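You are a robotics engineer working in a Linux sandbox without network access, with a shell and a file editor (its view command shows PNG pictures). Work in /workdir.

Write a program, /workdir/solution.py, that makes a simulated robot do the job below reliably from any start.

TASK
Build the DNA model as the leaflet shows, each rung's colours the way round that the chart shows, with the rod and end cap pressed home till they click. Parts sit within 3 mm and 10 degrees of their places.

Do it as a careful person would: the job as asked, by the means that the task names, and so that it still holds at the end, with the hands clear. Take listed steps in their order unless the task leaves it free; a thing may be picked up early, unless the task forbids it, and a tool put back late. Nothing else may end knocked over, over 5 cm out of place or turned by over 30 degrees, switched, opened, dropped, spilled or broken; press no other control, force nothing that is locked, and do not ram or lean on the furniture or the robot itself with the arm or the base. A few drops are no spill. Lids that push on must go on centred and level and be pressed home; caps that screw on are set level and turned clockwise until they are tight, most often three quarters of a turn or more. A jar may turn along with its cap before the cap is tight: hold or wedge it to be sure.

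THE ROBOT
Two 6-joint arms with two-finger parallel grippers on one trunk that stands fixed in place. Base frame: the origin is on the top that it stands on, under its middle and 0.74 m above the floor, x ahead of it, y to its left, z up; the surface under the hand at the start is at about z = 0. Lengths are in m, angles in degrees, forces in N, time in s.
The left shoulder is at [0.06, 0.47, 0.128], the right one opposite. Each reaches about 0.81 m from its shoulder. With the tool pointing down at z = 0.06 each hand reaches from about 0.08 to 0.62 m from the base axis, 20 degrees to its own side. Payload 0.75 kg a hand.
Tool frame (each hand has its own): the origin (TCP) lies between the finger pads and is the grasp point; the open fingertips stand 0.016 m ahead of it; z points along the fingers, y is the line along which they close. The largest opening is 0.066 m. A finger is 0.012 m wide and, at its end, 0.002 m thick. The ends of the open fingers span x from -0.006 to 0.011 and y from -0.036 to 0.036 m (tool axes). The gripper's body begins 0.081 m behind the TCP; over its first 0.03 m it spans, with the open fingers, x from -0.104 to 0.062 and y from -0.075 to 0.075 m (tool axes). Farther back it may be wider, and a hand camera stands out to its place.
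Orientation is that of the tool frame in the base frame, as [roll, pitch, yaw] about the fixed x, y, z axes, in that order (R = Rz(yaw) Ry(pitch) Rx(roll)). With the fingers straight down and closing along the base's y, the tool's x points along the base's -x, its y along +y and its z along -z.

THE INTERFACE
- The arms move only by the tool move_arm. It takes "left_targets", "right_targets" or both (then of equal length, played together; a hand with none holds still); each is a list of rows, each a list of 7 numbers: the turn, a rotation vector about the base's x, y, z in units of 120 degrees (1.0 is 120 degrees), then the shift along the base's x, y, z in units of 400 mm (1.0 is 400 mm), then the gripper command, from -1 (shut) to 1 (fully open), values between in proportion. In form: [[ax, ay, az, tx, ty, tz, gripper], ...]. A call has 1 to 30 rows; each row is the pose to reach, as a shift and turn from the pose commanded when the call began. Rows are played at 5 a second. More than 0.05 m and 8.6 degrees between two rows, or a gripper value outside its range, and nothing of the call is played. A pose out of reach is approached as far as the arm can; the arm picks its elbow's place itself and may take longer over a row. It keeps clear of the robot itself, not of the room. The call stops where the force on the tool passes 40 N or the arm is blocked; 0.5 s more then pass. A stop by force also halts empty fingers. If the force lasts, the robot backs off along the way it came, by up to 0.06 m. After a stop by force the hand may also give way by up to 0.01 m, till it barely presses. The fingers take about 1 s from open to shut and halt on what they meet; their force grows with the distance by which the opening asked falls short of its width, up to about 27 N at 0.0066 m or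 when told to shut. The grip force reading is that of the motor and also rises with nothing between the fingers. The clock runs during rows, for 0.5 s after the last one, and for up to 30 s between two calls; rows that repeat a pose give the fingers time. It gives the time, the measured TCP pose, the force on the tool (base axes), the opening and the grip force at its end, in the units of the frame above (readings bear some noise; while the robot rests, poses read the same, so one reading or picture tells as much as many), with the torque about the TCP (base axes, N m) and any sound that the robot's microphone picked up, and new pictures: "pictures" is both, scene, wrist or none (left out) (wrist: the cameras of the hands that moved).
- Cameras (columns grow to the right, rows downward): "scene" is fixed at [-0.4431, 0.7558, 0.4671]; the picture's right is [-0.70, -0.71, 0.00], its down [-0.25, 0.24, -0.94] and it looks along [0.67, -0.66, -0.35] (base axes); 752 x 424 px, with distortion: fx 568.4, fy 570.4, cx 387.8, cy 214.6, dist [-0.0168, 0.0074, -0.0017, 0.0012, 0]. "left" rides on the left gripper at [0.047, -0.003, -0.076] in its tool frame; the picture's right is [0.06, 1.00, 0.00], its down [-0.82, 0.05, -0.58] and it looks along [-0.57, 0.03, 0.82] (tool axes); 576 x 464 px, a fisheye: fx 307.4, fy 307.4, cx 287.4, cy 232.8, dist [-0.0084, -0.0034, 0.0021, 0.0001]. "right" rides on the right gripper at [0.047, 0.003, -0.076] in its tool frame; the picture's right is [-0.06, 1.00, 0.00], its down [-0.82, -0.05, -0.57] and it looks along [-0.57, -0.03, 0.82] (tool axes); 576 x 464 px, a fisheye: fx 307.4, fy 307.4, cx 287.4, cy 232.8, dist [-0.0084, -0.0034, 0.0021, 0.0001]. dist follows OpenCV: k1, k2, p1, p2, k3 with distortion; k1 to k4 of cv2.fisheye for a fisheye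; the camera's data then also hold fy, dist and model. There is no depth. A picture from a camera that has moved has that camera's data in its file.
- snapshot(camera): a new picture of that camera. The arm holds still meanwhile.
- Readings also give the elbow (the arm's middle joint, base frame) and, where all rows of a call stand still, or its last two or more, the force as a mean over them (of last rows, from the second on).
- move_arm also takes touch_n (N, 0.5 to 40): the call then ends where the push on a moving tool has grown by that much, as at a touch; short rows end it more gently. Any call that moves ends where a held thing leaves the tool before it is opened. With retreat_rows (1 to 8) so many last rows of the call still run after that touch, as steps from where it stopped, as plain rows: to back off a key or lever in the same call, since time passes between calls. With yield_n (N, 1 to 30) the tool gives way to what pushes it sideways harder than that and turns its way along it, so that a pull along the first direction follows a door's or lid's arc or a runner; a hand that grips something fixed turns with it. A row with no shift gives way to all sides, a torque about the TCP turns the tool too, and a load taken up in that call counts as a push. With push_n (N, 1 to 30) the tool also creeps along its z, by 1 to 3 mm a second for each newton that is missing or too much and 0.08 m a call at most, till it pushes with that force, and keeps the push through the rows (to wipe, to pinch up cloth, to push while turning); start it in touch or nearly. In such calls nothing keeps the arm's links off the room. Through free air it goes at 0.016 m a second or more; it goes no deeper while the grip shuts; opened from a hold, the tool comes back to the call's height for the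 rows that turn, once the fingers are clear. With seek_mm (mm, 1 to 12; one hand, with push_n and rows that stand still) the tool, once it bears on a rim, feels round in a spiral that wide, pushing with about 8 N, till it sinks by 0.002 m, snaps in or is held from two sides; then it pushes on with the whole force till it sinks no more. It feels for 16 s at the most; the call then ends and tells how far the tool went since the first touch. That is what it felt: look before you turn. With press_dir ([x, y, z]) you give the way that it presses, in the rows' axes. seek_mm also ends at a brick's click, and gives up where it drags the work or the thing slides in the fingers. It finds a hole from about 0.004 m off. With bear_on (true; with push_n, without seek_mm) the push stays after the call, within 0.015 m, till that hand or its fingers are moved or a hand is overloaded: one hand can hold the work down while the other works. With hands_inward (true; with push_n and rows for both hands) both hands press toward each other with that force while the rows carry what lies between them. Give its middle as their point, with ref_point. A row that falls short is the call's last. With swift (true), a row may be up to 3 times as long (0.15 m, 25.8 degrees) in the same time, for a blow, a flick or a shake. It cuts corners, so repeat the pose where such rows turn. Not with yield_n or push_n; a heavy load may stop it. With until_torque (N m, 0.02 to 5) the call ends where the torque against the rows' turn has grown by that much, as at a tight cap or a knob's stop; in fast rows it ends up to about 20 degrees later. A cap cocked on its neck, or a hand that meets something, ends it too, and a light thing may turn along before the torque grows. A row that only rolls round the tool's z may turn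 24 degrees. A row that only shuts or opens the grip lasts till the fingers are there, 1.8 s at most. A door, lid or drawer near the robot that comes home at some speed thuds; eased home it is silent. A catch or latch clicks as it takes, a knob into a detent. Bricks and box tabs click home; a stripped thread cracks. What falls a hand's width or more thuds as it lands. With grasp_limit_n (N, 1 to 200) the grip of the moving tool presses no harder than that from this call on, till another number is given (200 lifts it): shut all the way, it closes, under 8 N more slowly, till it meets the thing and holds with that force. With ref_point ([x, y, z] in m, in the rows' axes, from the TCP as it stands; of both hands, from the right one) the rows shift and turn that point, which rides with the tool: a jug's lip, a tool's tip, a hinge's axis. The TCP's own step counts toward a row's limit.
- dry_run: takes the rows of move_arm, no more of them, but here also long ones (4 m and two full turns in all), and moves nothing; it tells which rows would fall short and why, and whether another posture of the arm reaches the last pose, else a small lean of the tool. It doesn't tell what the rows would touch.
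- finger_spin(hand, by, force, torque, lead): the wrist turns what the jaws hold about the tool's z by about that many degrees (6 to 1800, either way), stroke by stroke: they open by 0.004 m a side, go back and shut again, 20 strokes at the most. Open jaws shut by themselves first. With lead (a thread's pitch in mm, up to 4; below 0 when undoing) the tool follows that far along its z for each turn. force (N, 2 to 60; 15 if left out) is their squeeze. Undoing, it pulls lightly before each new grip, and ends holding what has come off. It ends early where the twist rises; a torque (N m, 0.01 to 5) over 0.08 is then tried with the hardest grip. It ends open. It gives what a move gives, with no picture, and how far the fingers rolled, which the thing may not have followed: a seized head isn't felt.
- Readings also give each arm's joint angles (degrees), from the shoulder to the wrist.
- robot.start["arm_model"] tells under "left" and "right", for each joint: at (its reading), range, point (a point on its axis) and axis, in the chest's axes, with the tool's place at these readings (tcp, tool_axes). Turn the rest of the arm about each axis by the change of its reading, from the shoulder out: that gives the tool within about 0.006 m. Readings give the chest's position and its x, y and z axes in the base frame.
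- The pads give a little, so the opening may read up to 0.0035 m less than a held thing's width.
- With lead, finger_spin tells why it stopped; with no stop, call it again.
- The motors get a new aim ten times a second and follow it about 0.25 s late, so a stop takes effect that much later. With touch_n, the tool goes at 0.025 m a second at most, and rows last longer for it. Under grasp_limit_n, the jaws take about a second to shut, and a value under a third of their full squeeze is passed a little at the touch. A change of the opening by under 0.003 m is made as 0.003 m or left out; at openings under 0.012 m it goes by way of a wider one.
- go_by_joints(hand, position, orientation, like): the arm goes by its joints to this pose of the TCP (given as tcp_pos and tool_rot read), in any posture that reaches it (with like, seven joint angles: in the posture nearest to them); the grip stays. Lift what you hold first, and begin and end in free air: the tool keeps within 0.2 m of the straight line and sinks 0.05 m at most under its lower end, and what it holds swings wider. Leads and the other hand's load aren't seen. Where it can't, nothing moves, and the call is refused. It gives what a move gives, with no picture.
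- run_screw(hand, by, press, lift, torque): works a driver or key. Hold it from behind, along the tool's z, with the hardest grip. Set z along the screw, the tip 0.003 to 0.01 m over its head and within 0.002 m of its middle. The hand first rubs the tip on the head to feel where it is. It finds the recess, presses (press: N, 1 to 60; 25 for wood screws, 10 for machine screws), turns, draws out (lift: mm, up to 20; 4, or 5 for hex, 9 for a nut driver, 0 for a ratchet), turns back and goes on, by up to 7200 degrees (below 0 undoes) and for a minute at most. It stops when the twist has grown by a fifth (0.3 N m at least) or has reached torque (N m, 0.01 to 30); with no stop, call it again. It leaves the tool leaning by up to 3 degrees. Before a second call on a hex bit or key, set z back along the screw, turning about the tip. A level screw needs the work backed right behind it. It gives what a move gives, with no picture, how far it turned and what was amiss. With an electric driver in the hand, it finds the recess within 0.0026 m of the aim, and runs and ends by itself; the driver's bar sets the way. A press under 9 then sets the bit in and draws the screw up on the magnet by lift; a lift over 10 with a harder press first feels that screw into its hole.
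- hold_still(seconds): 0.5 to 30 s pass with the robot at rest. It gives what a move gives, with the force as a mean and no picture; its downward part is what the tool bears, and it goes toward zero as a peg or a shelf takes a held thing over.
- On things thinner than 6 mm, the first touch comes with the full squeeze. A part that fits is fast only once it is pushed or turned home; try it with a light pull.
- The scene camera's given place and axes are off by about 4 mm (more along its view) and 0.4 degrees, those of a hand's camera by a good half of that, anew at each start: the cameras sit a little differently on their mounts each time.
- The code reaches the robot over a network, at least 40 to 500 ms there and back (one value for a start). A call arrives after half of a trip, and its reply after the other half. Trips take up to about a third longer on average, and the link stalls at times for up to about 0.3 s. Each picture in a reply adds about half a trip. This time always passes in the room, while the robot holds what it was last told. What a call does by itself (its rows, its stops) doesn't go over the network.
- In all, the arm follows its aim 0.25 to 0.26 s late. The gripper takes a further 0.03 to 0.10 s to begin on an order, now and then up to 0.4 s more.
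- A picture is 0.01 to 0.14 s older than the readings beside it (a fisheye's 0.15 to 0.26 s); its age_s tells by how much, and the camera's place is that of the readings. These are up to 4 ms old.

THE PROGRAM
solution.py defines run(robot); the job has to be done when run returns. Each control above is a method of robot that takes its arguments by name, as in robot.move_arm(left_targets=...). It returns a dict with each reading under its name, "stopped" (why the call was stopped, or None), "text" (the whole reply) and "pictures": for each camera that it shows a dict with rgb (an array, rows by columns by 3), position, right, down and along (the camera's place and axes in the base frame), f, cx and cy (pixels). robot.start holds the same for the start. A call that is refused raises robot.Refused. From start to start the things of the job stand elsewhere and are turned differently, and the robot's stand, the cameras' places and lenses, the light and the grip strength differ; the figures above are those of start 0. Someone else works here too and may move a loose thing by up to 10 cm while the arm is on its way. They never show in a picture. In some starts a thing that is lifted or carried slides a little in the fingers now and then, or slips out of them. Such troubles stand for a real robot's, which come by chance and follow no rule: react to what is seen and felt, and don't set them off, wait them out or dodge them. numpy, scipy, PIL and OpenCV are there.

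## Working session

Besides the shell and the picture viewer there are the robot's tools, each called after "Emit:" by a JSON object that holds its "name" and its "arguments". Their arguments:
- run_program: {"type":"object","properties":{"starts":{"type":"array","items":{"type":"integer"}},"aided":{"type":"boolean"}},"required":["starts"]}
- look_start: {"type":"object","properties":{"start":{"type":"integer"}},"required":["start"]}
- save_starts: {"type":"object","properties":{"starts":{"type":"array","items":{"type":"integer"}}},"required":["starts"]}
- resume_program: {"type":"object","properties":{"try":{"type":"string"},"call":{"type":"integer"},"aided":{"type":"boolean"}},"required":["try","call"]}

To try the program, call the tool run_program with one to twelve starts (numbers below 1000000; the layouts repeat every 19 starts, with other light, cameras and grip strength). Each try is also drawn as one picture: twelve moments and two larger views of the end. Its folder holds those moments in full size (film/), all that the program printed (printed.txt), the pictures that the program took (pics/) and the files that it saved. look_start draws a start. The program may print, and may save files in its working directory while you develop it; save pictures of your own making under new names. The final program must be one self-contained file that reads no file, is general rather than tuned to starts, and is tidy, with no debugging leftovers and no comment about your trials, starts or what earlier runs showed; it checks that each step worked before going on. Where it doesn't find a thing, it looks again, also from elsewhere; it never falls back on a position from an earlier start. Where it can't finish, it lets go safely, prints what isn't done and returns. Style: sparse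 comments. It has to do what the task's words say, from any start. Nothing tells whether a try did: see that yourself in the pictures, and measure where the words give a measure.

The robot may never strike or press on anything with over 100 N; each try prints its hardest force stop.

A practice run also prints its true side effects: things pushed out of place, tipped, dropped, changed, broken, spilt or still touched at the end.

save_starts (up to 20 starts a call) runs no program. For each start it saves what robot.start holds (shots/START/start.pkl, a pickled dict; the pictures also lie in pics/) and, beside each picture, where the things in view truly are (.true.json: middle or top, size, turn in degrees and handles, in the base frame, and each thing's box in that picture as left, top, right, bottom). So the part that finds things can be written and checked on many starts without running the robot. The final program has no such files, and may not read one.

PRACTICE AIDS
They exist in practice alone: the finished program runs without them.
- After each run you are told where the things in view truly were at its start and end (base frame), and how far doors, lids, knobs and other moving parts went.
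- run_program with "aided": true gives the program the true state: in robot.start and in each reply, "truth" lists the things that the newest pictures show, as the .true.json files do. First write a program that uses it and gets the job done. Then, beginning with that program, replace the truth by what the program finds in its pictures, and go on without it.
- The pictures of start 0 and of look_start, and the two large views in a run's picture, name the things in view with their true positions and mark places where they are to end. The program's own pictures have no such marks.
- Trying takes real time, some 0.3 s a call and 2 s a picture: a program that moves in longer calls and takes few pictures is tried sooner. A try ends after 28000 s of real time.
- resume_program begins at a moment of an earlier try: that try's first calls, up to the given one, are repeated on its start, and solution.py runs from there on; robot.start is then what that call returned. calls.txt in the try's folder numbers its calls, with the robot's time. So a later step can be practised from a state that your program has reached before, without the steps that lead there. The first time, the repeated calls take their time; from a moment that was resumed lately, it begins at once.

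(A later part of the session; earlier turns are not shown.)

```bash
cd /workdir; cat src/a_geom.py src/b_parts.py
```

```text
"""Builds the DNA model: name plate, rod, spacer, twelve rungs and end cap."""
import cv2
import numpy as np
from scipy import ndimage
from scipy.spatial.transform import Rotation

MM, DEG = 1e-3, np.pi / 180
SIDES = {'left': 1, 'right': -1}


class Trouble(Exception):
    """A step did not work."""


# ---------------------------------------------------------------- poses and kinematics

def rx(a):
    c, s = np.cos(a), np.sin(a)
    return np.array([[1, 0, 0], [0, c, -s], [0, s, c]])


def ry(a):
    c, s = np.cos(a), np.sin(a)
    return np.array([[c, 0, s], [0, 1, 0], [-s, 0, c]])


def rz(a):
    c, s = np.cos(a), np.sin(a)
    return np.array([[c, -s, 0], [s, c, 0], [0, 0, 1]])


def pose(R=np.eye(3), p=(0, 0, 0)):
    T = np.eye(4)
    T[:3, :3], T[:3, 3] = R, p
    return T


def shift(x=0., y=0., z=0.):
    return pose(p=(x, y, z))


def turn(a):
    return pose(rz(a))


def inv(T):
    return pose(T[:3, :3].T, -T[:3, :3].T @ T[:3, 3])


def twist(x):
    return pose(cv2.Rodrigues(np.array(x[3:], float))[0], x[:3])


def untwist(T):
    return np.r_[T[:3, 3], Rotation.from_matrix(T[:3, :3]).as_rotvec()]


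def move(T, P):
    return np.asarray(P) @ T[:3, :3].T + T[:3, 3]


def norm(v):
    return np.linalg.norm(v, axis=-1)


def unit(v):
    return v / np.maximum(norm(v), 1e-12)[..., None]


def wrap(a, period=2 * np.pi):
    return (a + period / 2) % period - period / 2


def yaw(T):
    return np.arctan2(T[1, 0], T[0, 0])


def tilt(T):
    return np.arccos(min(T[2, 2], 1))


def level(T):
    return pose(rz(yaw(T)), T[:3, 3])


def apart(A, B):
    return norm(A[:3, 3] - B[:3, 3]), np.arccos(np.clip(((A[:3, :3] * B[:3, :3]).sum() - 1) / 2, -1, 1))


def between(A, B, f):
    R = Rotation.from_rotvec(untwist(B @ inv(A))[3:] * f).as_matrix()
    return pose(R @ A[:3, :3], A[:3, 3] + f * (B[:3, 3] - A[:3, 3]))


def hand(heading, pitch, p, camera_up=True):
    """Tool pose that points along the heading and so far below level, closing level."""
    R = rz(heading) @ ry(pitch + np.pi / 2)
    return pose(R @ rz(np.pi) if camera_up else R, p)


UPPER_ARM, FOREARM, WRIST = np.array([.05955, 0, .3]), .3, .1997
Q_LOW = np.array([-165, -95, 20, -160, 14, -162]) * DEG
Q_HIGH = np.array([165, 66, 168, 160, 121, 162]) * DEG


def shoulder(side):
    return np.array([.06, .47 * SIDES[side], .128])


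def chain(side, q):
    """Joint places, joint axes and tool pose."""
    R1 = rz(q[0])
    R2 = R1 @ ry(q[1])
    R3 = R2 @ ry(q[2])
    R5 = R3 @ rz(q[3]) @ ry(q[4])
    top = shoulder(side)
    elbow = top + R2 @ UPPER_ARM
    wrist = elbow + R3[:, 2] * FOREARM
    places = np.array([top, top, elbow, wrist, wrist, wrist])
    axes = np.array([R1[:, 2], R2[:, 1], R3[:, 1], R3[:, 2], R5[:, 1], R5[:, 2]])
    return places, axes, pose(R5 @ rz(q[5]), wrist + R5[:, 2] * WRIST)


def fk(side, q):
    return chain(side, q)[2]


def ik(side, T):
    """Elbow-up joint angles; a pose beyond reach gives a stretched elbow."""
    w = T[:3, 3] - T[:3, 2] * WRIST - shoulder(side)
    upper, crank = norm(UPPER_ARM), np.arctan2(UPPER_ARM[0], UPPER_ARM[2])
    bend = np.arccos(np.clip((w @ w - upper ** 2 - FOREARM ** 2) / (2 * upper * FOREARM), -1, 1))
    q0, q2 = np.arctan2(w[1], w[0]), bend + crank
    q1 = np.arctan2(norm(w[:2]), w[2]) - np.arctan2(FOREARM * np.sin(bend), upper + FOREARM * np.cos(bend)) - crank
    M = (rz(q0) @ ry(q1 + q2)).T @ T[:3, :3]
    return np.array([q0, q1, q2, np.arctan2(M[1, 2], M[0, 2]), np.arccos(np.clip(M[2, 2], -1, 1)),
                     np.arctan2(M[2, 1], -M[2, 0])])


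def leeway(q):
    return np.minimum(q - Q_LOW, Q_HIGH - q).min()


def gravity(side, q):
    """Rough torque of the arm's own weight on each joint."""
    places, axes, T = chain(side, q)
    centres = np.array([(places[1] + places[2]) / 2, (places[2] + places[3]) / 2, move(T, (-.01, 0, -.12))])
    weights = np.array([8., 7, 8]) * (np.arange(3) >= np.array([0, 0, 1, 2, 2, 2])[:, None])
    arm = weights @ centres - weights.sum(1)[:, None] * places
    return axes[:, 1] * arm[:, 0] - axes[:, 0] * arm[:, 1]


class Geometry:
    """Where tool and camera truly are for given readings: joint offsets, sag and the camera's mount."""

    def __init__(self, side, mount):
        self.side, self.nominal = side, mount
        self.guess = np.r_[[0] * 6, 0, .05 * DEG, .25 * DEG, .5 * DEG, [0] * 6]
        self.spread = np.r_[np.array([1, 1, 1, 3, 2, 3, .1, .2, .5, .6]) * DEG, 2 * MM, 2 * MM, 4 * MM, [.3 * DEG] * 3]
        self.x = self.guess.copy()

    def error(self, q, x):
        return x[:6] + np.r_[0, x[6:10], 0] * gravity(self.side, q)

    def true(self, q):
        return q + self.error(q, self.x)

    def read(self, q):
        return q - self.error(q - self.x[:6], self.x)

    def mount(self):
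        return self.nominal @ twist(self.x[10:])

    def camera(self, q, change=0):
        x = self.x + change
        return fk(self.side, q + self.error(q, x)) @ self.nominal @ twist(x[10:])


# ---------------------------------------------------------------- the parts

# The chart, lowest rung first: its kind, and where its red or yellow end points on the foot.
CHART = [('red', 0), ('red', 216), ('yellow', 72), ('yellow', 288), ('yellow', 324), ('red', 180),
         ('yellow', 216), ('red', 72), ('red', 108), ('yellow', 144), ('yellow', 0), ('red', 36)]
PAIRS = {'red': 'green', 'yellow': 'blue'}

# Colours relative to the table's.
TINT = dict(red=(.88, .24, .25), green=(.22, .58, .33), blue=(.22, .36, .95), yellow=(1.08, .87, .15),
            hub=(.62, .64, .78), hole=(.1, .1, .12), white=(1.1, 1.1, 1.2), dark=(.26, .27, .32),
            foot=(.32, .46, .63), orange=(1, .44, .14), steel=(.75, .77, .9), wood=(.85, .62, .42),
            slab=(.6, .43, .28), brass=(.9, .72, .3), card=(1.1, 1.1, 1.25))


def solids(*items):
    """Boxes (two corners), upright cylinders (radius, bottom, top) and balls (centre, radius), given in mm."""
    return [(form, np.array(size) * MM, tint) for form, size, tint in items]


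def rung_shape(kind):
    shape = solids(('cylinder', (14, 0, 16), 'hub'), ('cylinder', (5.3, 16, 16.01), 'hole'))
    for s, tint in ((1, kind), (-1, PAIRS[kind])):
        lo, hi = sorted((s * 11, s * 44))
        shape += solids(('box', (lo, -8.8, 1, hi, 8.8, 13.3), tint), ('ball', (s * 50, 0, 8, 8), 'white'),
                        ('ball', (s * 47.55, s * 15.5, 16, 6.9), 'dark'))
    return shape


SHAPES = dict(
    red=rung_shape('red'), yellow=rung_shape('yellow'),
    foot=solids(('box', (-75, -55, 0, 75, 55, 10), 'foot'), ('cylinder', (30.7, 10, 18.5), 'foot'),
                ('cylinder', (14, 18.5, 30), 'foot'), ('cylinder', (4.2, 30, 30.01), 'hole'),
                ('box', (-40, -52.3, 10, 40, -41.5, 21), 'foot'), ('box', (-37, -48.8, 21, 37, -44.3, 21.01), 'hole')),
    spacer=solids(('cylinder', (14, 0, 16), 'dark'), ('cylinder', (5.3, 16, 16.01), 'hole')),
    cap=solids(('cylinder', (12, 0, 22), 'orange')),
    holder=solids(('box', (-75, -30, 0, 75, 30, 5), 'slab'), ('box', (-70, -25, 5, 70, 25, 26.3), 'wood'),
                  ('box', (-65, -4, 26.3, 9, 4, 34), 'wood')),
    plate=solids(('box', (-35, -1.5, 0, 35, 1.5, 34), 'card')),
    rod=solids(('cylinder', (3.9, 1, 18), 'brass'), ('cylinder', (5, 18, 243), 'steel')))
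LOOSE = ('red', 'yellow', 'spacer', 'cap')
IN_HOLDER = dict(plate=shift(-28 * MM, 0, 26 * MM), rod=shift(45 * MM, 0, 8 * MM))
ON_FOOT = dict(plate=shift(0, -46.5 * MM, 10 * MM), rod=shift(z=12 * MM), spacer=turn(-36 * DEG) @ shift(z=30 * MM),
               cap=shift(z=238 * MM))
FIRST_RUNG, RISE, ROD_LENGTH = 46 * MM, 16 * MM, 243 * MM


class Thing:
    def __init__(self, kind, T):
        self.kind, self.T, self.shape = kind, T, SHAPES[kind]

    @property
    def p(self):
        return self.T[:3, 3]


def hit(form, size, eye, rays):
    """Distance along each ray to a solid, and how much the face that it meets is lit from above."""
    with np.errstate(all='ignore'):
        if form == 'ball':
            w = eye - size[:3]
            b = rays @ w
            near = -b - np.sqrt(b * b - w @ w + size[3] ** 2)
            return np.where(near > 0, near, np.inf), np.full(len(rays), .6)
        if form == 'box':
            a, b = (size[:3] - eye) / rays, (size[3:] - eye) / rays
            enter = np.minimum(a, b)
            near, far, flat = enter.max(1), np.maximum(a, b).min(1), enter.argmax(1) == 2
        else:
            A, B = (rays[:, :2] ** 2).sum(1), rays[:, :2] @ eye[:2]
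            root = np.sqrt(B * B - A * (eye[:2] @ eye[:2] - size[0] ** 2))
            a, b = (size[1] - eye[2]) / rays[:, 2], (size[2] - eye[2]) / rays[:, 2]
            near = np.maximum((-B - root) / A, np.minimum(a, b))
            far = np.minimum((-B + root) / A, np.maximum(a, b))
            flat = np.minimum(a, b) > (-B - root) / A
        return np.where((near <= far) & (near > 0), near, np.inf), (flat & (rays[:, 2] < 0)) * 1.


def cast(things, eye, rays):
    """Depth and expected colour along rays from one point."""
    depth, colour = np.full(len(rays), np.inf), np.ones((len(rays), 3))
    for thing in things:
        w = thing.p - eye
        some = np.flatnonzero(w @ w - (rays @ w) ** 2 < (.25 if thing.kind == 'rod' else .1) ** 2)
        if not len(some):
            continue
        own_eye, own_rays = -w @ thing.T[:3, :3], rays[some] @ thing.T[:3, :3]
        for form, size, tint in thing.shape:
            t, lit = hit(form, size, own_eye, own_rays)
            front = t < depth[some]
            depth[some[front]] = t[front]
            colour[some[front]] = np.array(TINT[tint]) * (.6 + .4 * lit[front, None])
    return depth, colour


def outline(shape, eye):
    """Points on the edges of a shape as seen from the eye, with their directions."""
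    points, ways = [], []
    X, Y, Z = np.eye(3)

    def line(a, b):
        n = int(min(norm(b - a) / (2.5 * MM), 36))
        points.append(a + (b - a) * ((np.arange(n) + .5) / max(n, 1))[:, None])
        ways.append(np.tile(unit(b - a), (n, 1)))

    def ring(centre, u, v, radius, n):
        a = np.arange(n)[:, None] * 2 * np.pi / n
        points.append(centre + radius * (u * np.cos(a) + v * np.sin(a)))
        ways.append(v * np.cos(a) - u * np.sin(a))

    for form, size, tint in shape:
        if tint == 'white':
            continue
        if form == 'ball':
            w = eye - size[:3]
            k, u = size[3] ** 2 / (w @ w), unit(np.cross(w, (.1, .2, 1)))
            ring(size[:3] + k * w, u, unit(np.cross(w, u)), size[3] * np.sqrt(1 - k), 20)
        elif form == 'cylinder':
            for z in size[2:] if tint == 'hole' else size[1:]:
                ring(z * Z, X, Y, size[0], 20 if size[0] < 8 * MM else 36)
            for s in (1, -1):
                a = np.arctan2(eye[1], eye[0]) + s * np.arccos(min(1, size[0] / norm(eye[:2])))
                p = size[0] * (X * np.cos(a) + Y * np.sin(a))
                line(p + size[1] * Z, p + size[2] * Z)
        else:
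            corners = size.reshape(2, 3)
            for i, j, k in np.ndindex(3, 2, 2):
                a = corners[np.roll((0, j, k), i), range(3)]
                if tint != 'hole' or a[2] == size[5]:
                    line(a, a + np.eye(3)[i] * (size[i + 3] - size[i]))
    return np.vstack(points), np.vstack(ways)
```

```bash
cd /workdir; cat src/c_vision.py
```

```text
# ---------------------------------------------------------------- pictures

# Corners of one finger's hull, y from its inner face.
FINGER = np.array([(s * x, y, z) for s in (1, -1) for x, y, z in (
    (5.3, 0, 16), (5.3, 2, 16), (23, 20, -34), (29, 1, -52), (31, 20, -56), (24, 2, -90), (24, 20, -90))]) * MM
FINGER[:, 0] += 2.6 * MM
CIRCLE = np.array([(np.cos(a), np.sin(a), 0) for a in np.arange(16) * np.pi / 8])


def picture_pose(picture):
    u, _, v = np.linalg.svd(np.array([picture['right'], picture['down'], picture['along']]).T)
    return pose(u @ v, picture['position'])


class View:
    """A hand camera's picture with its place."""

    def __init__(self, picture, geometry, opening):
        self.geometry, self.opening = geometry, opening
        self.q = ik(geometry.side, picture_pose(picture) @ inv(geometry.nominal))
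        self.play = np.zeros(6)
        self.focal = np.array([picture['f'], picture['fy']])
        self.centre, self.lens = np.array([picture['cx'], picture['cy']]), np.array(picture['dist'])
        self.rgb = picture['rgb'].astype(np.float32)
        self.linear = (self.rgb / 255) ** 2.2
        self.prepare()

    def prepare(self):
        self.T = self.geometry.camera(self.q) @ twist(self.play)
        self.free = self.open_area()
        self.table = self.table_colour()
        self.masks = self.colour_masks()

    @property
    def eye(self):
        return self.T[:3, 3]

    def stretch(self, t):
        return np.polyval(np.r_[self.lens[3::-1], 1], t * t)

    def pixel(self, Q):
        r = np.maximum(norm(Q[..., :2]), 1e-12)
        t = np.arctan2(r, Q[..., 2])
        return self.centre + self.focal * Q[..., :2] * (t * self.stretch(t) / r)[..., None]

    def project(self, P):
        return self.pixel(move(inv(self.T), P))

    def ray(self, uv):
        x = (np.asarray(uv, float) - self.centre) / self.focal
        t = r = np.maximum(norm(x), 1e-9)
        for _ in range(3):
            t = r / self.stretch(t)
        return np.concatenate([x * (np.sin(t) / r)[..., None], np.cos(t)[..., None]], -1) @ self.T[:3, :3].T

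    def on_level(self, uv, z):
        d = self.ray(uv)
        return self.eye + d * ((z - self.eye[2]) / np.minimum(d[..., 2], -1e-3))[..., None]

    @staticmethod
    def sample(image, uv):
        grid = np.asarray(uv, np.float32).reshape(-1, uv.shape[-2], 2)
        return cv2.remap(image, grid, None, cv2.INTER_LINEAR).reshape(uv.shape[:-1] + image.shape[2:])

    def shows(self, P):
        return self.sample(self.free, self.project(P)) > .99

    def open_area(self):
        """The part of the picture that the fingers leave free."""
        rows, cols = np.indices(self.rgb.shape[:2])
        fingers = np.zeros(rows.shape, np.uint8)
        f = np.linspace(0, 1, 12)[:, None, None, None]
        for s in (1, -1):
            Q = move(inv(self.geometry.mount()), (FINGER + (0, self.opening / 2, 0)) * (1, s, 1))
            uv = self.pixel(Q[:, None] * f + Q * (1 - f)).reshape(-1, 2)
            cv2.fillConvexPoly(fingers, cv2.convexHull(np.round(uv).astype(np.int32)), 1)
        free = (fingers == 0) & (np.hypot(cols - self.centre[0], rows - self.centre[1]) < 328) & (rows < 440)
        return cv2.erode(free.astype(np.float32), np.ones((7, 7)), borderValue=0)

    def table_colour(self):
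        uv = np.mgrid[4:self.rgb.shape[1]:8, 4:self.rgb.shape[0]:8].reshape(2, -1).T
        uv = uv[self.free[uv[:, 1], uv[:, 0]] > 0]
        P, colours = self.on_level(uv, 0), self.rgb[uv[:, 1], uv[:, 0]]
        inside = (np.abs(P[:, 0] - .24) < .19) & (np.abs(P[:, 1]) < .55)
        colours = colours[inside] if inside.sum() > 60 else colours
        return np.median(colours[colours[:, 1] >= np.percentile(colours[:, 1], 40)], 0)

    def colour_masks(self):
        soft = cv2.GaussianBlur(self.rgb, (0, 0), .8) / (self.table * np.float32([.97, 1, 1.12]))
        h, s, v = cv2.split(cv2.cvtColor(soft, cv2.COLOR_RGB2HSV))
        found = dict(red=(s > .28) & ((h < 12) | (h > 340)), green=(s > .2) & (h > 105) & (h < 160),
                     blue=(s > .28) & (h > 213) & (h < 245), yellow=(s > .42) & (h > 39) & (h < 60),
                     foot=(s > .14) & (h > 185) & (h < 213) & (v < .85), dark=(v < .58) & (s < .22),
                     orange=(s > .36) & (h > 13) & (h < 28), wood=(s > .3) & (h > 26) & (h < 38),
                     bare=(s > .08) & (s < .26) & (h > 36) & (h < 62) & (v > .55))
        return {name: mask.astype(np.uint8) * (self.free > 0) for name, mask in found.items()}

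    def share(self, colour, P):
        """How many of the points in sight have a colour; None where most are out of sight."""
        seen = self.shows(P)
        return self.sample(self.masks[colour], self.project(P))[seen].mean() if seen.mean() > .6 else None

    def blobs(self, colour, z, least, most):
        """Whole patches of a colour within a range of areas (square mm): outline at height z and middle pixel."""
        inner = cv2.erode(self.free, np.ones((3, 3)))
        for contour in cv2.findContours(self.masks[colour], cv2.RETR_EXTERNAL, cv2.CHAIN_APPROX_NONE)[0]:
            uv, moments = contour[:, 0], cv2.moments(cv2.convexHull(contour))
            if moments['m00'] > 25 and inner[uv[:, 1], uv[:, 0]].mean() > .9:
                rim = self.on_level(uv, z)[:, :2].astype(np.float32)
                if least < cv2.contourArea(cv2.convexHull(rim)) / MM ** 2 < most:
                    yield rim, np.array([moments['m10'], moments['m01']]) / moments['m00']

    def spot(self):
        """Loose parts on the table, roughly placed, each with points of it and their pixels."""
        found = []
        for kind, other in PAIRS.items():
            ends = [[uv for _, uv in self.blobs(c, 9 * MM, 230, 1300)] for c in (kind, other)]
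            for pair in (np.array([u, v]) for u in ends[0] for v in ends[1]):
                A, B = self.on_level(pair, 9 * MM)
                T = pose(rz(np.arctan2(*(A - B)[1::-1])), (A + B) / 2 * (1, 1, 0))
                if 46 * MM < norm(A - B) < 66 * MM and self.has_beads(T, norm(A - B) / (56 * MM)):
                    found.append((Thing(kind, T), np.array([(28, 0, 9), (-28, 0, 9)]) * MM, pair))
        for kind, colour, z, least, most in (('spacer', 'dark', 8, 500, 1250), ('cap', 'orange', 11, 330, 1150)):
            for rim, uv in self.blobs(colour, z * MM, least, most):
                p, (width, length) = self.on_level(uv, z * MM), np.sort(cv2.minAreaRect(rim)[1])
                solid = cv2.contourArea(rim) > .85 * cv2.contourArea(cv2.convexHull(rim))
                alone = (self.share('bare', p + CIRCLE * (length / 2 + 6 * MM)) or 0) > .5
                if solid and alone and width > 20 * MM and length < 1.8 * width:
                    found.append((Thing(kind, shift(*p[:2])), np.array([(0, 0, z * MM)]), uv[None]))
        return [f for f in found if -.1 < f[0].p[0] < .62 and abs(f[0].p[1]) < .65]

    def has_beads(self, T, scale):
        """Tells a real rung from a printed one or a chance pair by its hole and dark beads."""
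        beads = (move(T, np.array([s * 47.5 * scale, s * 15.5 * scale, 16]) * MM + 3 * MM * CIRCLE) for s in (1, -1))
        shares = [share for share in (self.share('dark', bead) for bead in beads) if share is not None]
        return min(shares, default=0) > .25 and (self.share('dark', move(T, (0, 0, .014) + .004 * CIRCLE)) or 0) > .1

    def lacks(self, thing):
        """Whether a loose part's place is in plain sight and the part is not there."""
        marks = {'spacer': [('dark', 0)], 'cap': [('orange', 0)]}.get(thing.kind) or [(thing.kind, 28), (PAIRS[thing.kind], -28)]
        spots = [(colour, move(thing.T, np.array([x, 0, 11]) * MM + 6 * MM * CIRCLE)) for colour, x in marks]
        return any((self.share('bare', P) or 0) > .6 for _, P in spots)

    def edges(self, thing, scene, reach):
        """Matches a thing's outline: its points, their normals and pixels in the picture, weights, number sought."""
        P, ways = outline(thing.shape, move(inv(thing.T), self.eye))
        W = move(thing.T, P)
        uv = self.project(W)
        t = unit(self.project(move(thing.T, P + 1e-4 * ways)) - uv)
        n = t[:, ::-1] * (1, -1)
        rays = self.ray(uv + np.array([0, 1.2, -1.2, 2.8, -2.8])[:, None, None] * n).reshape(-1, 3)
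        depth, colour = cast(scene, self.eye, rays)
        colour = colour.reshape(5, -1, 3)
        step = (colour[1] - colour[2]) * self.table
        size = norm(step)
        good = (depth[:len(P)] > norm(W - self.eye) - 1.2 * MM) & (size > .07 * norm(self.table)) & self.shows(W)
        good &= norm(colour[1] - colour[3]) + norm(colour[2] - colour[4]) < .05
        P, uv, t, n, step, size = (a[good] for a in (P, uv, t, n, step, size))
        if not len(P):
            return P, n, uv, size, 0

        def profile(image, s):
            across = uv[:, None] + n[:, None] * s[..., None]
            return sum(self.sample(image, across + k * t[:, None]) for k in (-1, 0, 1)) / 3

        s = np.arange(-reach - 1.5, reach + 1.6, .5)
        values = profile(self.rgb, s)
        slope, s = values[:, 4:] - values[:, :-4], s[2:-2]
        g = np.einsum('nsc,nc->ns', slope, unit(step))
        g *= np.clip(g / (norm(slope) + 1e-6), 0, 1) ** 2
        peaks = (g[:, 1:-1] >= g[:, :-2]) & (g[:, 1:-1] >= g[:, 2:])
        score = np.minimum(g[:, 1:-1], .6 * size[:, None]) * (1 - .5 * (s[1:-1] / reach) ** 2) * peaks
        best = score.argmax(1) + 1
        a, b, c = (g[np.arange(len(P)), best + k] for k in (-1, 0, 1))
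        offset = s[best] + np.clip(.25 * (a - c) / np.minimum(a - 2 * b + c, -1e-6), -.5, .5)
        # Blur acts on light, not on pixel values: the edge lies where the light is halfway.
        light = profile(self.linear, offset[:, None] + np.linspace(-2.5, 2.5, 11))
        light -= light[:, :2].mean(1, keepdims=True)
        span = light[:, -2:].mean(1)
        risen = np.einsum('nsc,nc->n', light[:, 1:-1], span) / 9 / (norm(span) ** 2 + 1e-9)
        offset += np.clip((.5 - risen) * 4.5, -1, 1)
        found = uv + n * offset[:, None]
        good = (score.max(1) > 0) & (b > np.maximum(.15 * size, 3)) & (self.sample(self.free, found) > .5)
        return P[good], n[good], found[good], np.clip(b / 25, .3, 1)[good], len(P)

    def misfit(self, T, P, n, found):
        """Pixel errors of points on a thing at T, and their slopes for a small motion in the camera's frame."""
        Q = move(inv(self.T) @ T, P)
        uv = self.pixel(Q)
        g = ((self.pixel(Q + 1e-6 * np.eye(3)[:, None]) - uv) * n).sum(-1).T / 1e-6
        return ((uv - found) * n).sum(1), np.c_[g, np.cross(Q, g)]


def carry_over(T):
    """Turns a small motion in a thing's frame into one in the frame that T is given in."""
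    R = T[:3, :3]
    return np.block([[R, np.cross(T[:3, 3], R.T).T], [np.zeros((3, 3)), R]])


def put(group, T):
    """Moves things as one body so that the first comes to T."""
    motion = T @ np.linalg.inv(group[0].T)
    for thing in group:
        thing.T = motion @ thing.T


def fit(views, group, scene, spread, reaches=(10, 7, 4, 2.5, 2)):
    """Moves things as one body onto their outlines. Gives the share of edges that match, and their number."""
    lead, start, scene = group[0], group[0].T, [t for t in scene if t not in group] + group
    prior = np.diag(np.asarray(spread, float) ** -2)
    for reach in reaches:
        links = [(v, t, *v.edges(t, scene, reach)) for v in views for t in group if t.kind != 'rod' or t is lead]
        for _ in range(4):
            H, b, matched = prior.copy(), prior @ untwist(inv(start) @ lead.T), 0
            for view, thing, P, n, found, weight, _ in links:
                r, J = view.misfit(thing.T, P, n, found)
                J = J @ carry_over(inv(view.T) @ lead.T)
                weight = weight / (1 + (r / (.2 * reach + .3)) ** 2)
                H, b = H + J.T @ (J * weight[:, None]), b + J.T @ (weight * r)
                matched += int((np.abs(r) < 1.2).sum())
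            put(group, lead.T @ twist(-np.linalg.solve(H, b)))
    return matched / max(sum(link[-1] for link in links), 1), matched
```

```bash
cd /workdir; cat src/d_calib.py src/e_room.py
```

```text
# ---------------------------------------------------------------- self-calibration

PLAY = np.r_[[.3 * MM] * 3, [.08 * DEG] * 3]


def adjust(links, softness, steps=3):
    """Fits the arms' geometry and the things' places on the table to matched points in many views."""
    views, things = (list(dict.fromkeys(link[k] for link in links)) for k in (0, 1))
    geometries = list(dict.fromkeys(view.geometry for view in views))
    sizes = [16] * len(geometries) + [6] * len(views) + [3] * len(things)
    slots = dict(zip(geometries + views + things, np.split(np.arange(sum(sizes)), np.cumsum(sizes))))
    prior = np.concatenate([g.spread for g in geometries] + [PLAY] * len(views) + [(.1, .1, 1)] * len(things)) ** -2
    for _ in range(steps):
        state = np.concatenate([g.x - g.guess for g in geometries] + [v.play for v in views] + [np.zeros(3 * len(things))])
        H, b = np.diag(prior), prior * state
        slopes = {}
        for view in views:
            C = view.geometry.camera(view.q)
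            slopes[view] = np.array([untwist(inv(view.geometry.camera(view.q, d)) @ C) for d in np.eye(16) * 1e-5]).T / 1e-5
        for view, thing, P, n, found, weight in links:
            r, J = view.misfit(thing.T, P, n, found)
            J = np.c_[J @ slopes[view], -J, J @ carry_over(inv(view.T) @ thing.T)[:, (0, 1, 5)]]
            weight = weight / (1 + (r / softness) ** 2)
            at = np.r_[slots[view.geometry], slots[view], slots[thing]]
            H[np.ix_(at, at)] += J.T @ (J * weight[:, None])
            b[at] += J.T @ (weight * r)
        x = -np.linalg.solve(H, b)
        for geometry in geometries:
            geometry.x = geometry.x + x[slots[geometry]]
        for view in views:
            view.play = view.play + x[slots[view]]
            view.T = view.geometry.camera(view.q) @ twist(view.play)
        for thing in things:
            dx, dy, da = x[slots[thing]]
            thing.T = thing.T @ pose(rz(da), (dx, dy, 0))


def alike(a, b, distance, angle=15 * DEG):
    """Whether two sightings may be one thing."""
    turned = abs(wrap(yaw(a.T) - yaw(b.T), 2 * np.pi if a.kind in PAIRS else np.pi))
    return a.kind == b.kind and norm(a.p - b.p) < distance and (turned < angle or a.kind in ('spacer', 'cap'))


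def pair_up(new, known, motions, distance):
    """Of several motions takes the one that lays most new things on known ones, and gives those pairs."""
    best, best_score = {}, 0
    for M, cost in motions:
        pairs, score = {}, -cost
        for thing in new:
            moved = Thing(thing.kind, M @ thing.T)
            near = [k for k in known if alike(moved, k, distance)]
            if near:
                pairs[thing] = min(near, key=lambda k: norm(k.p - moved.p))
                score += 1 - .5 * norm(pairs[thing].p - moved.p) / distance
        if score > best_score:
            best, best_score = pairs, score
    return best


def chart_one_side(views):
    """Strings one arm's views together by the things that they share."""
    things, links = [], []
    for view in views:
        view.prepare()
        sightings = view.spot()
        new = [s[0] for s in sightings]
        steps = [k.p - t.p for t in new for k in things if alike(t, k, .05)] + [np.zeros(3)]
        pairs = pair_up(new, things, [(shift(*d), norm(d) / .07) for d in steps], .022)
        for thing, P, uv in sightings:
            if thing not in pairs:
                things.append(thing)
            weight = np.full(2 * len(P), .3 if thing.kind in PAIRS else .03)
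            links.append((view, pairs.get(thing, thing), P.repeat(2, 0), np.tile(np.eye(2), (len(P), 1)), uv.repeat(2, 0), weight))
        for softness in (20, 4) if links else ():
            adjust(links, softness, 2)
    return links


def find_mount(views):
    """Places a camera on its hand by the corners of the open fingertips."""
    view, geometry = views[0], views[0].geometry
    light = np.max([v.linear[..., 1] / (v.table[1] / 255) ** 2.2 for v in views], 0)
    tips = move(inv(geometry.nominal), [(8 * MM, s * view.opening / 2, 16 * MM) for s in (-1, 1)])
    corners = []
    for s, guess in zip((-1, 1), view.pixel(tips)):
        grid = guess + np.mgrid[-24:24:.25, -24:24:.25].transpose(1, 2, 0)
        patch = view.sample(light, grid)
        dark = grid[patch < np.percentile(patch, (3, 60)).mean()]
        reach = dark @ (-s * .6, -.8)
        corners.append(dark[reach > reach.max() - .3].mean(0))
    x = np.zeros(3)
    for _ in range(4):
        error = (view.pixel(tips - x) - corners).ravel()
        slope = np.array([(view.pixel(tips - x - d) - corners).ravel() - error for d in np.eye(3) * 1e-5]).T / 1e-5
        x -= np.linalg.lstsq(slope, error, rcond=None)[0]
    if np.abs(error).max() < 1.5 and norm(x) < 12 * MM:
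        geometry.guess[10:13] = geometry.x[10:13] = x
        geometry.spread[10:13] = .5 * MM


def calibrate_roughly(views):
    """Finds both arms' geometry from where the parts appear in the survey pictures. Gives the parts."""
    left, right = (chart_one_side([v for v in views if v.geometry.side == side]) for side in SIDES)
    if not left or not right:
        raise Trouble('no parts in sight')

    def swing(side, a):
        return shift(*shoulder(side)) @ turn(a) @ shift(*-shoulder(side))

    angles = np.arange(-6, 6.1, 1.5) * DEG
    motions = [(swing('left', -a) @ swing('right', b), np.hypot(a, b) * 5) for a in angles for b in angles]
    pairs = pair_up(*(list(dict.fromkeys(link[1] for link in links)) for links in (right, left)), motions, .02)
    links = left + [(view, pairs.get(thing, thing), *rest) for view, thing, *rest in right]
    for softness in (40, 10, 3):
        adjust(links, softness)
    things = []
    for _, thing, *_ in links:
        if not any(alike(thing, other, .02) for other in things):
            things.append(thing)
    for view in views:
        view.prepare()
    return things


def calibrate_finely(views, things):
    for reach in (5, 3, 2):
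        links = []
        for view in views:
            for thing in things:
                if thing.kind in (*PAIRS, 'foot') and norm(thing.p - view.eye) < .48 and view.shows(move(thing.T, SPAN)).any():
                    *match, sought = view.edges(thing, things, reach)
                    r = view.misfit(thing.T, *match[:3])[0]
                    if (np.abs(r) < .6 * reach).sum() > max(.5 * sought, 12):
                        links.append((view, thing, *match[:3], match[3] * min(1, 30 / len(r)) ** .5))
        adjust(links, .15 * reach + .3)
    print('calibration', len(links), np.median(np.abs(np.concatenate([l[0].misfit(l[1].T, *l[2:5])[0] for l in links])))) #dbg


SPAN = np.array([(-40, 0, 10), (0, 0, 10), (40, 0, 10)]) * MM


# ---------------------------------------------------------------- the map of the table

CELL, CORNER, CELLS = 4 * MM, np.array([-.3, -.8]), (300, 400)
GRID = np.dstack([*(np.indices(CELLS) * CELL + CORNER[:, None, None]), np.zeros(CELLS)])

# How far a fit may shift and turn a thing from where it is expected, in its own axes.
UNSURE = np.r_[10 * MM, 10 * MM, .3 * MM, .1 * DEG, .1 * DEG, 10 * DEG]
STANDING = np.r_[10 * MM, 10 * MM, 1 * MM, .1 * DEG, .1 * DEG, 10 * DEG]


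def cell(P):
    index = np.clip(np.rint((P[..., :2] - CORNER) / CELL).astype(int), 0, np.array(CELLS) - 1)
    return index[..., 0], index[..., 1]


def disc(radius):
    return cv2.getStructuringElement(cv2.MORPH_ELLIPSE, (2 * round(radius / CELL) + 1,) * 2)


def mosaic(views, colour, z):
    """Seen from above: how often each cell shows a colour at height z, and whether it was in sight."""
    total, weight = np.zeros(CELLS), np.zeros(CELLS)
    for view in views:
        P = GRID + (0, 0, z)
        uv = view.project(P)
        w = unit(view.eye - P)[..., 2] ** 8
        total += w * view.sample(view.masks[colour], uv)
        weight += w * view.sample(view.free, uv)
    return total / (weight + 1e-9), weight > .01


def relief(things):
    heights, tops = np.zeros(CELLS, np.float32), []
    for thing in things:
        for form, size, _ in thing.shape:
            if form == 'box':
                P = size.reshape(2, 3)[np.array(list(np.ndindex(2, 2, 2))), range(3)]
            elif form == 'ball':
                P = size[:3] + size[3] * (CIRCLE + (0, 0, 1))
            else:
                P = np.vstack([size[0] * CIRCLE + (0, 0, z) for z in size[1:]])
            tops.append(move(thing.T, P))
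    for P in sorted(tops, key=lambda P: P[:, 2].max()):
        cv2.fillConvexPoly(heights, cv2.convexHull(np.array(cell(P), np.int32).T[:, ::-1].copy()), float(P[:, 2].max()))
    return heights


class Room:
    """What is known of the table and the things on it."""

    def __init__(self):
        self.things, self.model, self.stored = [], [], []
        self.table, self.fixed = np.ones(CELLS, bool), np.zeros(CELLS, np.float32)

    def of(self, *kinds):
        return [t for t in self.things if t.kind in kinds and t not in self.model]

    def find_ground(self, views):
        """Finds the bare table, and from it the boards that lean behind it and the wall."""
        x, y = GRID[..., 0], GRID[..., 1]
        share, seen = mosaic(views, 'bare', 0)
        bare = cv2.morphologyEx((share > .5).astype(np.uint8), cv2.MORPH_OPEN, disc(8 * MM))
        bare[(x < .38) & (cv2.dilate(relief(self.things), disc(12 * MM)) > 0)] = 1
        bare = cv2.morphologyEx(bare, cv2.MORPH_CLOSE, disc(40 * MM))
        labels = ndimage.label(bare)[0]
        self.table = ndimage.binary_fill_holes(labels == np.bincount(labels[labels > 0]).argmax())
        edge = ndimage.minimum_filter1d(np.where(~self.table & (x > .38), x, 1).min(0), 7)
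        self.fixed = np.clip(1.4 * (x - edge + CELL), 0, .27).astype(np.float32)
        self.fixed[y < np.median(np.where(self.table, y, 0).min(1)[(x[:, 0] > .2) & (x[:, 0] < .45)]) - CELL] = 1
        mast = np.hypot(np.maximum(x, 0), y)
        bases = np.hypot(x - .06, np.abs(y) - .47)
        for where, height in ((bases < .11, .02), (bases < .07, .17), (np.hypot(x, y) < .057, .08), (mast < .035, 1)):
            self.fixed[where] = np.maximum(self.fixed[where], height)

    def heights(self, margin, skip=()):
        return cv2.dilate(np.maximum(self.fixed, relief(t for t in self.things if t not in skip)), disc(margin))

    def locate(self, kind, views):
        """Finds the foot or the holder by its colour, and carries along what stands in it."""
        colour, z, half, group = dict(foot=('foot', 8 * MM, (75 * MM, 55 * MM), self.model),
                                      holder=('wood', 18 * MM, (73 * MM, 28 * MM), self.stored))[kind]
        (own, _), (bare, _) = mosaic(views, colour, z), mosaic(views, 'bare', z)
        own, bare = (own * self.table).astype(np.float32), bare.astype(np.float32)
        offsets, best = np.mgrid[-28:29, -28:29].transpose(1, 2, 0) * CELL, (0, None)
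        for a in np.arange(0, 180, 3) * DEG:
            beyond = (np.abs(offsets @ rz(a)[:2, :2]) - half).max(-1)
            inside, around = np.float32(beyond < 0), np.float32((beyond >= 0) & (beyond < 12 * MM))
            score = (cv2.filter2D(own, -1, inside - around) + cv2.filter2D(bare, -1, .3 * around - inside)) / inside.sum()
            if score.max() > best[0]:
                best = score.max(), pose(rz(a), GRID[np.unravel_index(score.argmax(), CELLS)])
        print('locate', kind, round(float(best[0]), 2)) #dbg
        if best[0] < .4:
            return False
        if not group:
            group += [Thing(kind, np.eye(4))] + [Thing(k, T) for k, T in IN_HOLDER.items() if kind == 'holder']
            self.things += group
        near = sorted(views, key=lambda v: norm(v.eye - best[1][:3, 3]) + 1 - v.shows(move(best[1], SPAN)).mean())[:3]
        trials = []
        for a in (0, np.pi):
            put(group, best[1] @ turn(a))
            trials.append((*fit(near, group, self.things, UNSURE, (8, 5, 3, 2)), group[0].T))
        share, _, T = max(trials, key=lambda trial: trial[0])
        print('  ways', [t[:2] for t in trials]) #dbg
        put(group, pose(rz(yaw(T)), T[:3, 3] * (1, 1, 0)))
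        return share > .5

    def hidden(self, view, P):
        return (cast(self.model + self.stored, view.eye, unit(P - view.eye))[0] < norm(P - view.eye)).any()

    def update(self, view):
        """Forgets loose parts that have gone, and notes those that are new or have moved."""
        self.things = [t for t in self.things if t in self.model or t.kind not in LOOSE or t.p[2] > .01
                       or norm(t.p - view.eye) > .45 or not view.lacks(t)]
        for thing, _, _ in view.spot():
            if not self.table[cell(thing.p)] or norm(thing.p - view.eye) > .48 or self.hidden(view, move(thing.T, SPAN / 3)):
                continue
            if any(alike(thing, known, 5 * MM, 5 * DEG) for known in self.things):
                continue
            same = [t for t in self.of(*LOOSE) if t.p[2] < .01 and norm(t.p - thing.p) < 22 * MM]
            share, count = fit([view], [thing], [t for t in self.things if t not in same], UNSURE, (6, 3, 2))
            if share > .6 and count > 20:
                print('new' if not same else 'moved', thing.kind, thing.p.round(3), round(share, 2), count) #dbg
                if same and same[0].kind == thing.kind:
                    same[0].T = thing.T
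                else:
                    self.things = [t for t in self.things if t not in same] + [thing]
```

```bash
cd /workdir; cat src/f_arm.py src/g_plan.py
```

```text
# ---------------------------------------------------------------- the arms

OPEN = 66 * MM
STIFFNESS = np.array([110, 240, 240, 50, 50, 20])


def slack(side, q):
    """How far friction lets each joint trail its command."""
    return np.array([.27, .2 + .085 * abs(gravity(side, q)[1]), .33, .13, .1, .2]) * DEG


def borne(side, q):
    """The commanded pose that holds the joints at q against their own weight."""
    return fk(side, q - np.array([0, .17, .17, .45, .45, 0]) * DEG * gravity(side, q))


def steps(side, a, b, length, angle):
    """Joint angles from a to b, no step longer than given."""
    poses = [fk(side, q) for q in np.linspace(a, b, 7)]
    far, turned = np.max([apart(A, B) for A, B in zip(poses, poses[1:])], 0) * 6
    count = max(far / length, turned / angle, np.abs(b - a).max() / angle / 1.3)
    return list(np.linspace(a, b, int(count) + 2)[1:])


class Arm:
    """Moves one arm in true coordinates, leading each joint by what its friction holds back."""

    def __init__(self, robot, side):
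        self.robot, self.side = robot, side
        mount = inv(self.tool_reading(robot.start)) @ picture_pose(robot.start['pictures'][side])
        self.geometry = Geometry(side, mount)
        self.lead, self.width, self.held, self.hold = np.zeros(6), OPEN, None, None
        self.note(robot.start)

    def tool_reading(self, reply):
        R = Rotation.from_euler('xyz', reply[self.side + '_tool_rot'], degrees=True).as_matrix()
        return pose(R, reply[self.side + '_tcp_pos'])

    def note(self, reply):
        self.reading, self.opening = ik(self.side, self.tool_reading(reply)), reply[self.side + '_grip_width']
        self.clicked = any(sound in str(reply.get('heard')) for sound in ('snap', 'click'))
        self.force = reply[self.side + '_wrist_force'] #dbg
        if self.held:
            self.held.T = self.T @ self.hold

    @property
    def q(self):
        return self.geometry.true(self.reading)

    @property
    def T(self):
        return fk(self.side, self.q)

    def command(self, aims, rest=1):
        """Plays joint aims. The lead that is left is kept whole, as the hand may bear on something."""
        last, path = self.reading + self.lead, []
        for aim in aims:
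            path += steps(self.side, path[-1] if path else last, aim, 48 * MM, 8.3 * DEG)
        path += path[-1:] * rest
        while path:
            rows, base = [], borne(self.side, last)
            for last in path[:30]:
                C = borne(self.side, last)
                rows.append([*untwist(C @ inv(base))[3:] / (120 * DEG), *(C - base)[:3, 3] / .4, self.width / OPEN * 2 - 1])
            path = path[30:]
            reply = self.robot.move_arm(**{self.side + '_targets': np.array(rows).tolist()})
            self.note(reply)
            self.lead = last - self.reading
            if reply['stopped'] or any('out of reach' in key for key in reply):
                print(reply['text']) #dbg
                self.lead = np.zeros(6)
                raise Trouble(reply['stopped'] or 'a pose is out of reach')

    def play(self, qs, rest=1, free=True):
        lead, last, aims, before = self.lead, self.reading, [], self.reading
        for q in map(self.geometry.read, qs):
            going, most = np.abs(q - last) > .08 * DEG, slack(self.side, q)
            lead, last = np.where(going, np.sign(q - last) * most, np.clip(lead, -most, most)), np.where(going, q, last)
            aims.append(q + lead)
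        self.command(aims, rest)
        if free:
            moved = (self.reading - before) * np.sign(lead) > .25 * DEG
            self.lead = np.clip(np.where(moved, .6 * lead + .4 * self.lead, self.lead), -most, most)

    def swing(self, q, pace=40 * MM):
        self.play(steps(self.side, self.q, q, pace, 3.3 * pace))

    def glide(self, T, pace=15 * MM, free=True):
        """Moves the tool along a straight line. Gives what is left of the way."""
        start = self.T
        far, turned = apart(start, T)
        count = int(max(far / pace, turned / (3.3 * pace))) + 1
        self.play([ik(self.side, between(start, T, (k + 1) / count)) for k in range(count)], free=free)
        print('   glide', self.side, round(far / MM), ((T - self.T)[:3, 3] / MM).round(1), round(apart(T, self.T)[1] / DEG, 2), np.round(self.force, 1), (self.lead / DEG).round(2)) #dbg
        return (T - self.T)[:3, 3]

    def settle(self, T, within=.7 * MM, pace=15 * MM):
        for _ in range(5):
            left = norm(self.glide(T, pace))
            if left < within:
                break
        if left > 3 * MM:
            raise Trouble('the hand is held up')

    def press(self, point, limit, give):
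        """Pushes straight down with a point of the tool, ever harder, till a click or till it has sunk too far."""
        start, trim = self.T, np.zeros(6)
        for force in np.arange(3, limit + 1, 3):
            sunk = move(start, point)[2] - move(self.T, point)[2]
            if sunk > give:
                break
            q = ik(self.side, shift(z=-sunk) @ start)
            places, axes, T = chain(self.side, q)
            torque = -force * np.cross(axes, move(T, point) - places)[:, 2]
            trim += .7 * (q - self.q)
            friction = np.clip(2 * torque, -1, 1) * slack(self.side, q)
            self.command([self.geometry.read(q) + trim + friction + torque / STIFFNESS])
            print('   press', force, ((move(self.T, point) - move(start, point)) / MM).round(1), (untwist(self.T @ inv(start))[3:] / DEG).round(1), np.round(self.force, 1), 'lead', (self.lead / DEG).round(2), 'tq', torque.round(1), self.clicked) #dbg
            if self.clicked:
                break
        clicked = self.clicked
        self.command([self.reading])
        return clicked

    def grip(self, width):
        self.width = width
        self.command([self.reading + self.lead], rest=2)

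    def take(self, thing):
        self.held, self.hold = thing, inv(self.T) @ thing.T

    def let_go(self, width):
        self.held = None
        self.grip(width)

    def look(self):
        view = View(self.robot.snapshot(camera=self.side)['pictures'][self.side], self.geometry, self.opening)
        self.lead, self.reading = self.lead + self.reading - view.q, view.q
        if self.held:
            self.held.T = self.T @ self.hold
        return view


# ---------------------------------------------------------------- grips and ways

def surface(*corners):
    axes = [np.linspace(a, b, (b - a) // 13 + 2) for a, b in zip(corners[:3], corners[3:])]
    P = np.stack(np.meshgrid(*axes), -1).reshape(-1, 3)
    return P[((P == P.min(0)) | (P == P.max(0))).any(1)] * MM


PALM = np.vstack([surface(40, -12, -90, 62, 12, -69), surface(-35, -75, -111, 35, 75, -81),
                  surface(-108, -25, -140, -30, 25, -81), surface(-35, -35, -240, 35, 35, -111)])
BLADE = np.array([(2.6 + a * np.interp(z, (-56, -34, 16), (31, 23, 5.3)), b * np.interp(z, (-34, 16), (20, 2)), z)
                  for z in np.linspace(16, -81, 11) for a in (-1, 0, 1) for b in (0, 1)]) * MM
PINCH = np.array([2.6, 0, 9]) * MM
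BACK = shift(z=-60 * MM)

# By kind: width between the fingers, their opening on the way in, and how many turns of it are alike.
WIDTH = dict(red=28 * MM, yellow=28 * MM, spacer=28 * MM, cap=24 * MM, plate=3 * MM, rod=10 * MM)
GAPE = {kind: width + 22 * MM for kind, width in WIDTH.items()}
SYMMETRY = dict(red=1, yellow=1, spacer=2, cap=24, plate=2, rod=24)


class Grip:
    """The tool's pose on a part, and how much is against it."""

    def __init__(self, heading, pitch, x, z, cost, camera_up=True):
        self.T = hand(heading * DEG, pitch * DEG, (x * MM, 0, z * MM), camera_up) @ shift(*-PINCH)
        self.cost = cost * DEG
        self.name = (heading, pitch, x, camera_up) #dbg


def hub_grips(pitches, headings):
    return [Grip(h, pitch, 0, 12.5, cost) for pitch in pitches for h, cost in headings]


# At a pitch of 48 degrees the camera just clears the rod, and the palm just clears the table.
ALONG_BAR = [(end + s * a, cost) for end in (0, 180) for s in (1, -1) for a, cost in ((4, 0), (11, 1), (17, 5))]
ALL_ROUND = [(a, 0) for a in range(0, 180, 12)]
FITTING = dict(red=hub_grips([48], ALONG_BAR), yellow=hub_grips([48], ALONG_BAR), spacer=hub_grips([48], ALL_ROUND),
               cap=[Grip(0, pitch, 0, 15, (90 - pitch) / 5) for pitch in (90, 75, 65, 55, 47)],
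               rod=[Grip(0, pitch, 0, z, (44 - pitch) / 2) for pitch, z in ((44, 50), (38, 65), (30, 90))],
               plate=[Grip(0, pitch, x, 24, abs(90 - pitch) / 10 + abs(x) / 8)
                      for pitch in (125, 108, 90, 75, 60, 48) for x in (0, -16, 16)])
CARRYING = dict(FITTING, red=hub_grips([90, 75, 60, 48], ALONG_BAR), yellow=hub_grips([90, 75, 60, 48], ALONG_BAR),
                spacer=hub_grips([90, 70, 50], ALL_ROUND[::2]))


def raised(T, height):
    return shift(z=height) @ T


def body(side, q, width, cargo=np.zeros((0, 3))):
    """Points of a hand, its forearm and what it carries."""
    places, _, T = chain(side, q)
    finger = BLADE + (0, width / 2, 0)
    forearm = np.linspace(places[2], places[3], 16)[:, None] + 30 * MM * CIRCLE[::4] - (0, 0, 30 * MM)
    return np.vstack([move(T, np.vstack([PALM, finger, finger * (1, -1, 1), cargo])), forearm.reshape(-1, 3)])


def points_of(kind):
    return outline(SHAPES[kind], np.ones(3))[0]


def span(a, b):
    return norm((a - b) * (.5, .5, .4, .15, .2, .1))


class Space:
    """The room that is free above the table, with a tight and a wide margin."""

    def __init__(self, room, skip=()):
        self.tight, self.wide = room.heights(4 * MM, skip), room.heights(16 * MM, skip)

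    @staticmethod
    def gap(heights, P):
        return (P[:, 2] - heights[cell(P)]).min()

    def ease(self, arm, T, width, rise):
        """Room left in the joints to work at a pose, to back off from it and to lift; below 0 where it can't be."""
        poses = [T @ BACK, T] + [raised(T, z) for z in np.linspace(0, rise, int(rise / .09) + 2)[1:]]
        qs, room = [], 15 * DEG
        for P in poses:
            qs.append(ik(arm.side, P))
            room = min(room, leeway(qs[-1] - arm.geometry.x[:6]))
            if room < 0 or T[1, 3] * SIDES[arm.side] < -.22:
                return -1
        if np.abs(np.diff(qs, axis=0)).max() > 50 * DEG:
            return -1
        P = body(arm.side, qs[1], width)
        if min(self.gap(self.tight, P - T[:3, 2] * back) for back in (0, .012, .025, .04, .06)) < 2.5 * MM:
            return -1
        return room if self.gap(self.wide, P) > 0 else room / 2

    def options(self, arms, kind, T, grips, rise=50 * MM):
        """For each arm and grip: its ease, the part's pose and the joint angles, in each of the part's like turns."""
        found = {}
        for a in np.arange(SYMMETRY[kind]) * 2 * np.pi / SYMMETRY[kind]:
            for arm in arms:
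                for grip in grips:
                    tool = T @ turn(a) @ grip.T
                    ease = self.ease(arm, tool, GAPE[kind], rise)
                    if ease > 0:
                        found.setdefault((arm, grip), []).append((ease, T @ turn(a), ik(arm.side, tool)))
        return found

    def route(self, arm, goal):
        """A clear way: up from the start, through the joints and down to the goal. Gives its stations."""
        cargo = move(arm.hold, points_of(arm.held.kind)) if arm.held else np.zeros((0, 3))

        def free(q):
            return self.gap(self.wide, body(arm.side, q, arm.opening, cargo)) > 15 * MM

        def above(T):
            qs = [ik(arm.side, T)]
            for z in np.arange(.03, .33, .03):
                q = ik(arm.side, raised(T, z))
                if leeway(q) < -3 * DEG or np.abs(q - qs[-1]).max() > 30 * DEG:
                    break
                qs.append(q)
            return [q for q in qs if free(q)]

        def clear(a, b):
            return all(map(free, np.linspace(a, b, int(span(a, b) / .01) + 3)[1:-1]))

        here, there, dice = arm.q, ik(arm.side, goal), np.random.default_rng(0)
        ways = [[a, b] for a in above(arm.T) for b in above(goal)]
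        for k in dice.integers(len(ways), size=400) if ways else ():
            via = np.mean(ways[k], 0) + dice.normal((0, -20, 0, 0, 0, 0), 20) * DEG
            if leeway(via) > 0 and free(via):
                ways.append([ways[k][0], via, ways[k][1]])
        for way in sorted(ways, key=lambda way: sum(map(span, [here] + way, way + [there])) + .1 * len(way)):
            if all(map(clear, way, way[1:])):
                return way
        raise Trouble('no clear way')


def join(picks, ends):
    """The best pair of a way to take a part and a way to set it down: merit, arm, grip and the part's two poses."""
    pairs = [(min(a, b) + .1 * (a + b) - grip.cost - 3 * DEG * norm(qa - qb), arm, grip, A, B)
             for (arm, grip), firsts in picks.items() for a, A, qa in firsts for b, B, qb in ends.get((arm, grip), ())]
    return max(pairs, key=lambda pair: pair[0], default=None)


def lay_bys(room, space, part):
    """Clear spots on the table, the nearest first."""
    clear = cv2.erode(np.uint8(room.table & (space.wide == 0)), disc(16 * MM))[::8, ::8]
    spots = GRID[::8, ::8][clear > 0]
    return spots[np.argsort(norm(spots - part.p) + .5 * np.abs(spots[:, 1]))]


def relay(room, space, part, picks, ends):
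    """The best way to lay a part down so that it can be taken again as one of the ends needs."""
    wanted = sorted(ends, key=lambda key: key[1].cost - max(end[0] for end in ends[key]))
    wanted = [key for arm in {key[0] for key in ends} for key in [k for k in wanted if k[0] is arm][:2]]
    points, best = points_of(part.kind), None
    for spot in lay_bys(room, space, part):
        for arm, grip in wanted:
            radial = np.arctan2(*(spot - shoulder(arm.side))[1::-1])
            for heading in radial + np.array([0, 25, -25, 50, -50]) * DEG:
                S = pose(rz(heading - np.arctan2(*grip.T[1::-1, 2])), spot)
                under = cell(move(S, points))
                if space.wide[under].any() or not room.table[under].all():
                    continue
                again = join(space.options([arm], part.kind, S, [grip]), ends)
                if not again or best and again[0] <= best[0]:
                    continue
                downs = {}
                for carrier, hold in picks:
                    downs.update(space.options([carrier], part.kind, S, [hold]))
                first = join(picks, downs)
                if first and (not best or min(first[0], again[0]) > best[0]):
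                    best = (min(first[0], again[0]), *first[1:])
                    if best[0] > 7 * DEG:
                        return best
    return best


def plan(room, arms, kind, place, rise):
    """The next move towards a place: part, arm, grip, the part's poses before and after, and if it is the last."""
    ends = Space(room, [t for t in room.model if t.kind == 'rod']).options(arms, kind, place, FITTING[kind], rise)
    if not ends:
        raise Trouble('its place is out of reach')
    parts = sorted(room.of(kind), key=lambda part: norm(part.p - place[:3, 3]))
    spaces, moves = {part: Space(room, [part]) for part in parts}, []
    for part in parts:
        way = join(spaces[part].options(arms, kind, part.T, {grip: 0 for _, grip in ends}), ends)
        moves += [(way[0] + 5 * DEG, part, *way[1:], True)] if way else []
    for part in parts if kind in LOOSE else ():
        if any(move[0] > 5 * DEG for move in moves):
            break
        way = relay(room, spaces[part], part, spaces[part].options(arms, kind, part.T, CARRYING[kind]), ends)
        moves += [(way[0], part, *way[1:], False)] if way else []
    if not moves:
        raise Trouble('no way to take it')
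    print('  plan', kind, 'ends', round(max(e[0] for v in ends.values() for e in v) / DEG), 'merit', round(max(m[0] for m in moves) / DEG)) #dbg
    return max(moves, key=lambda move: move[0])[1:]
```

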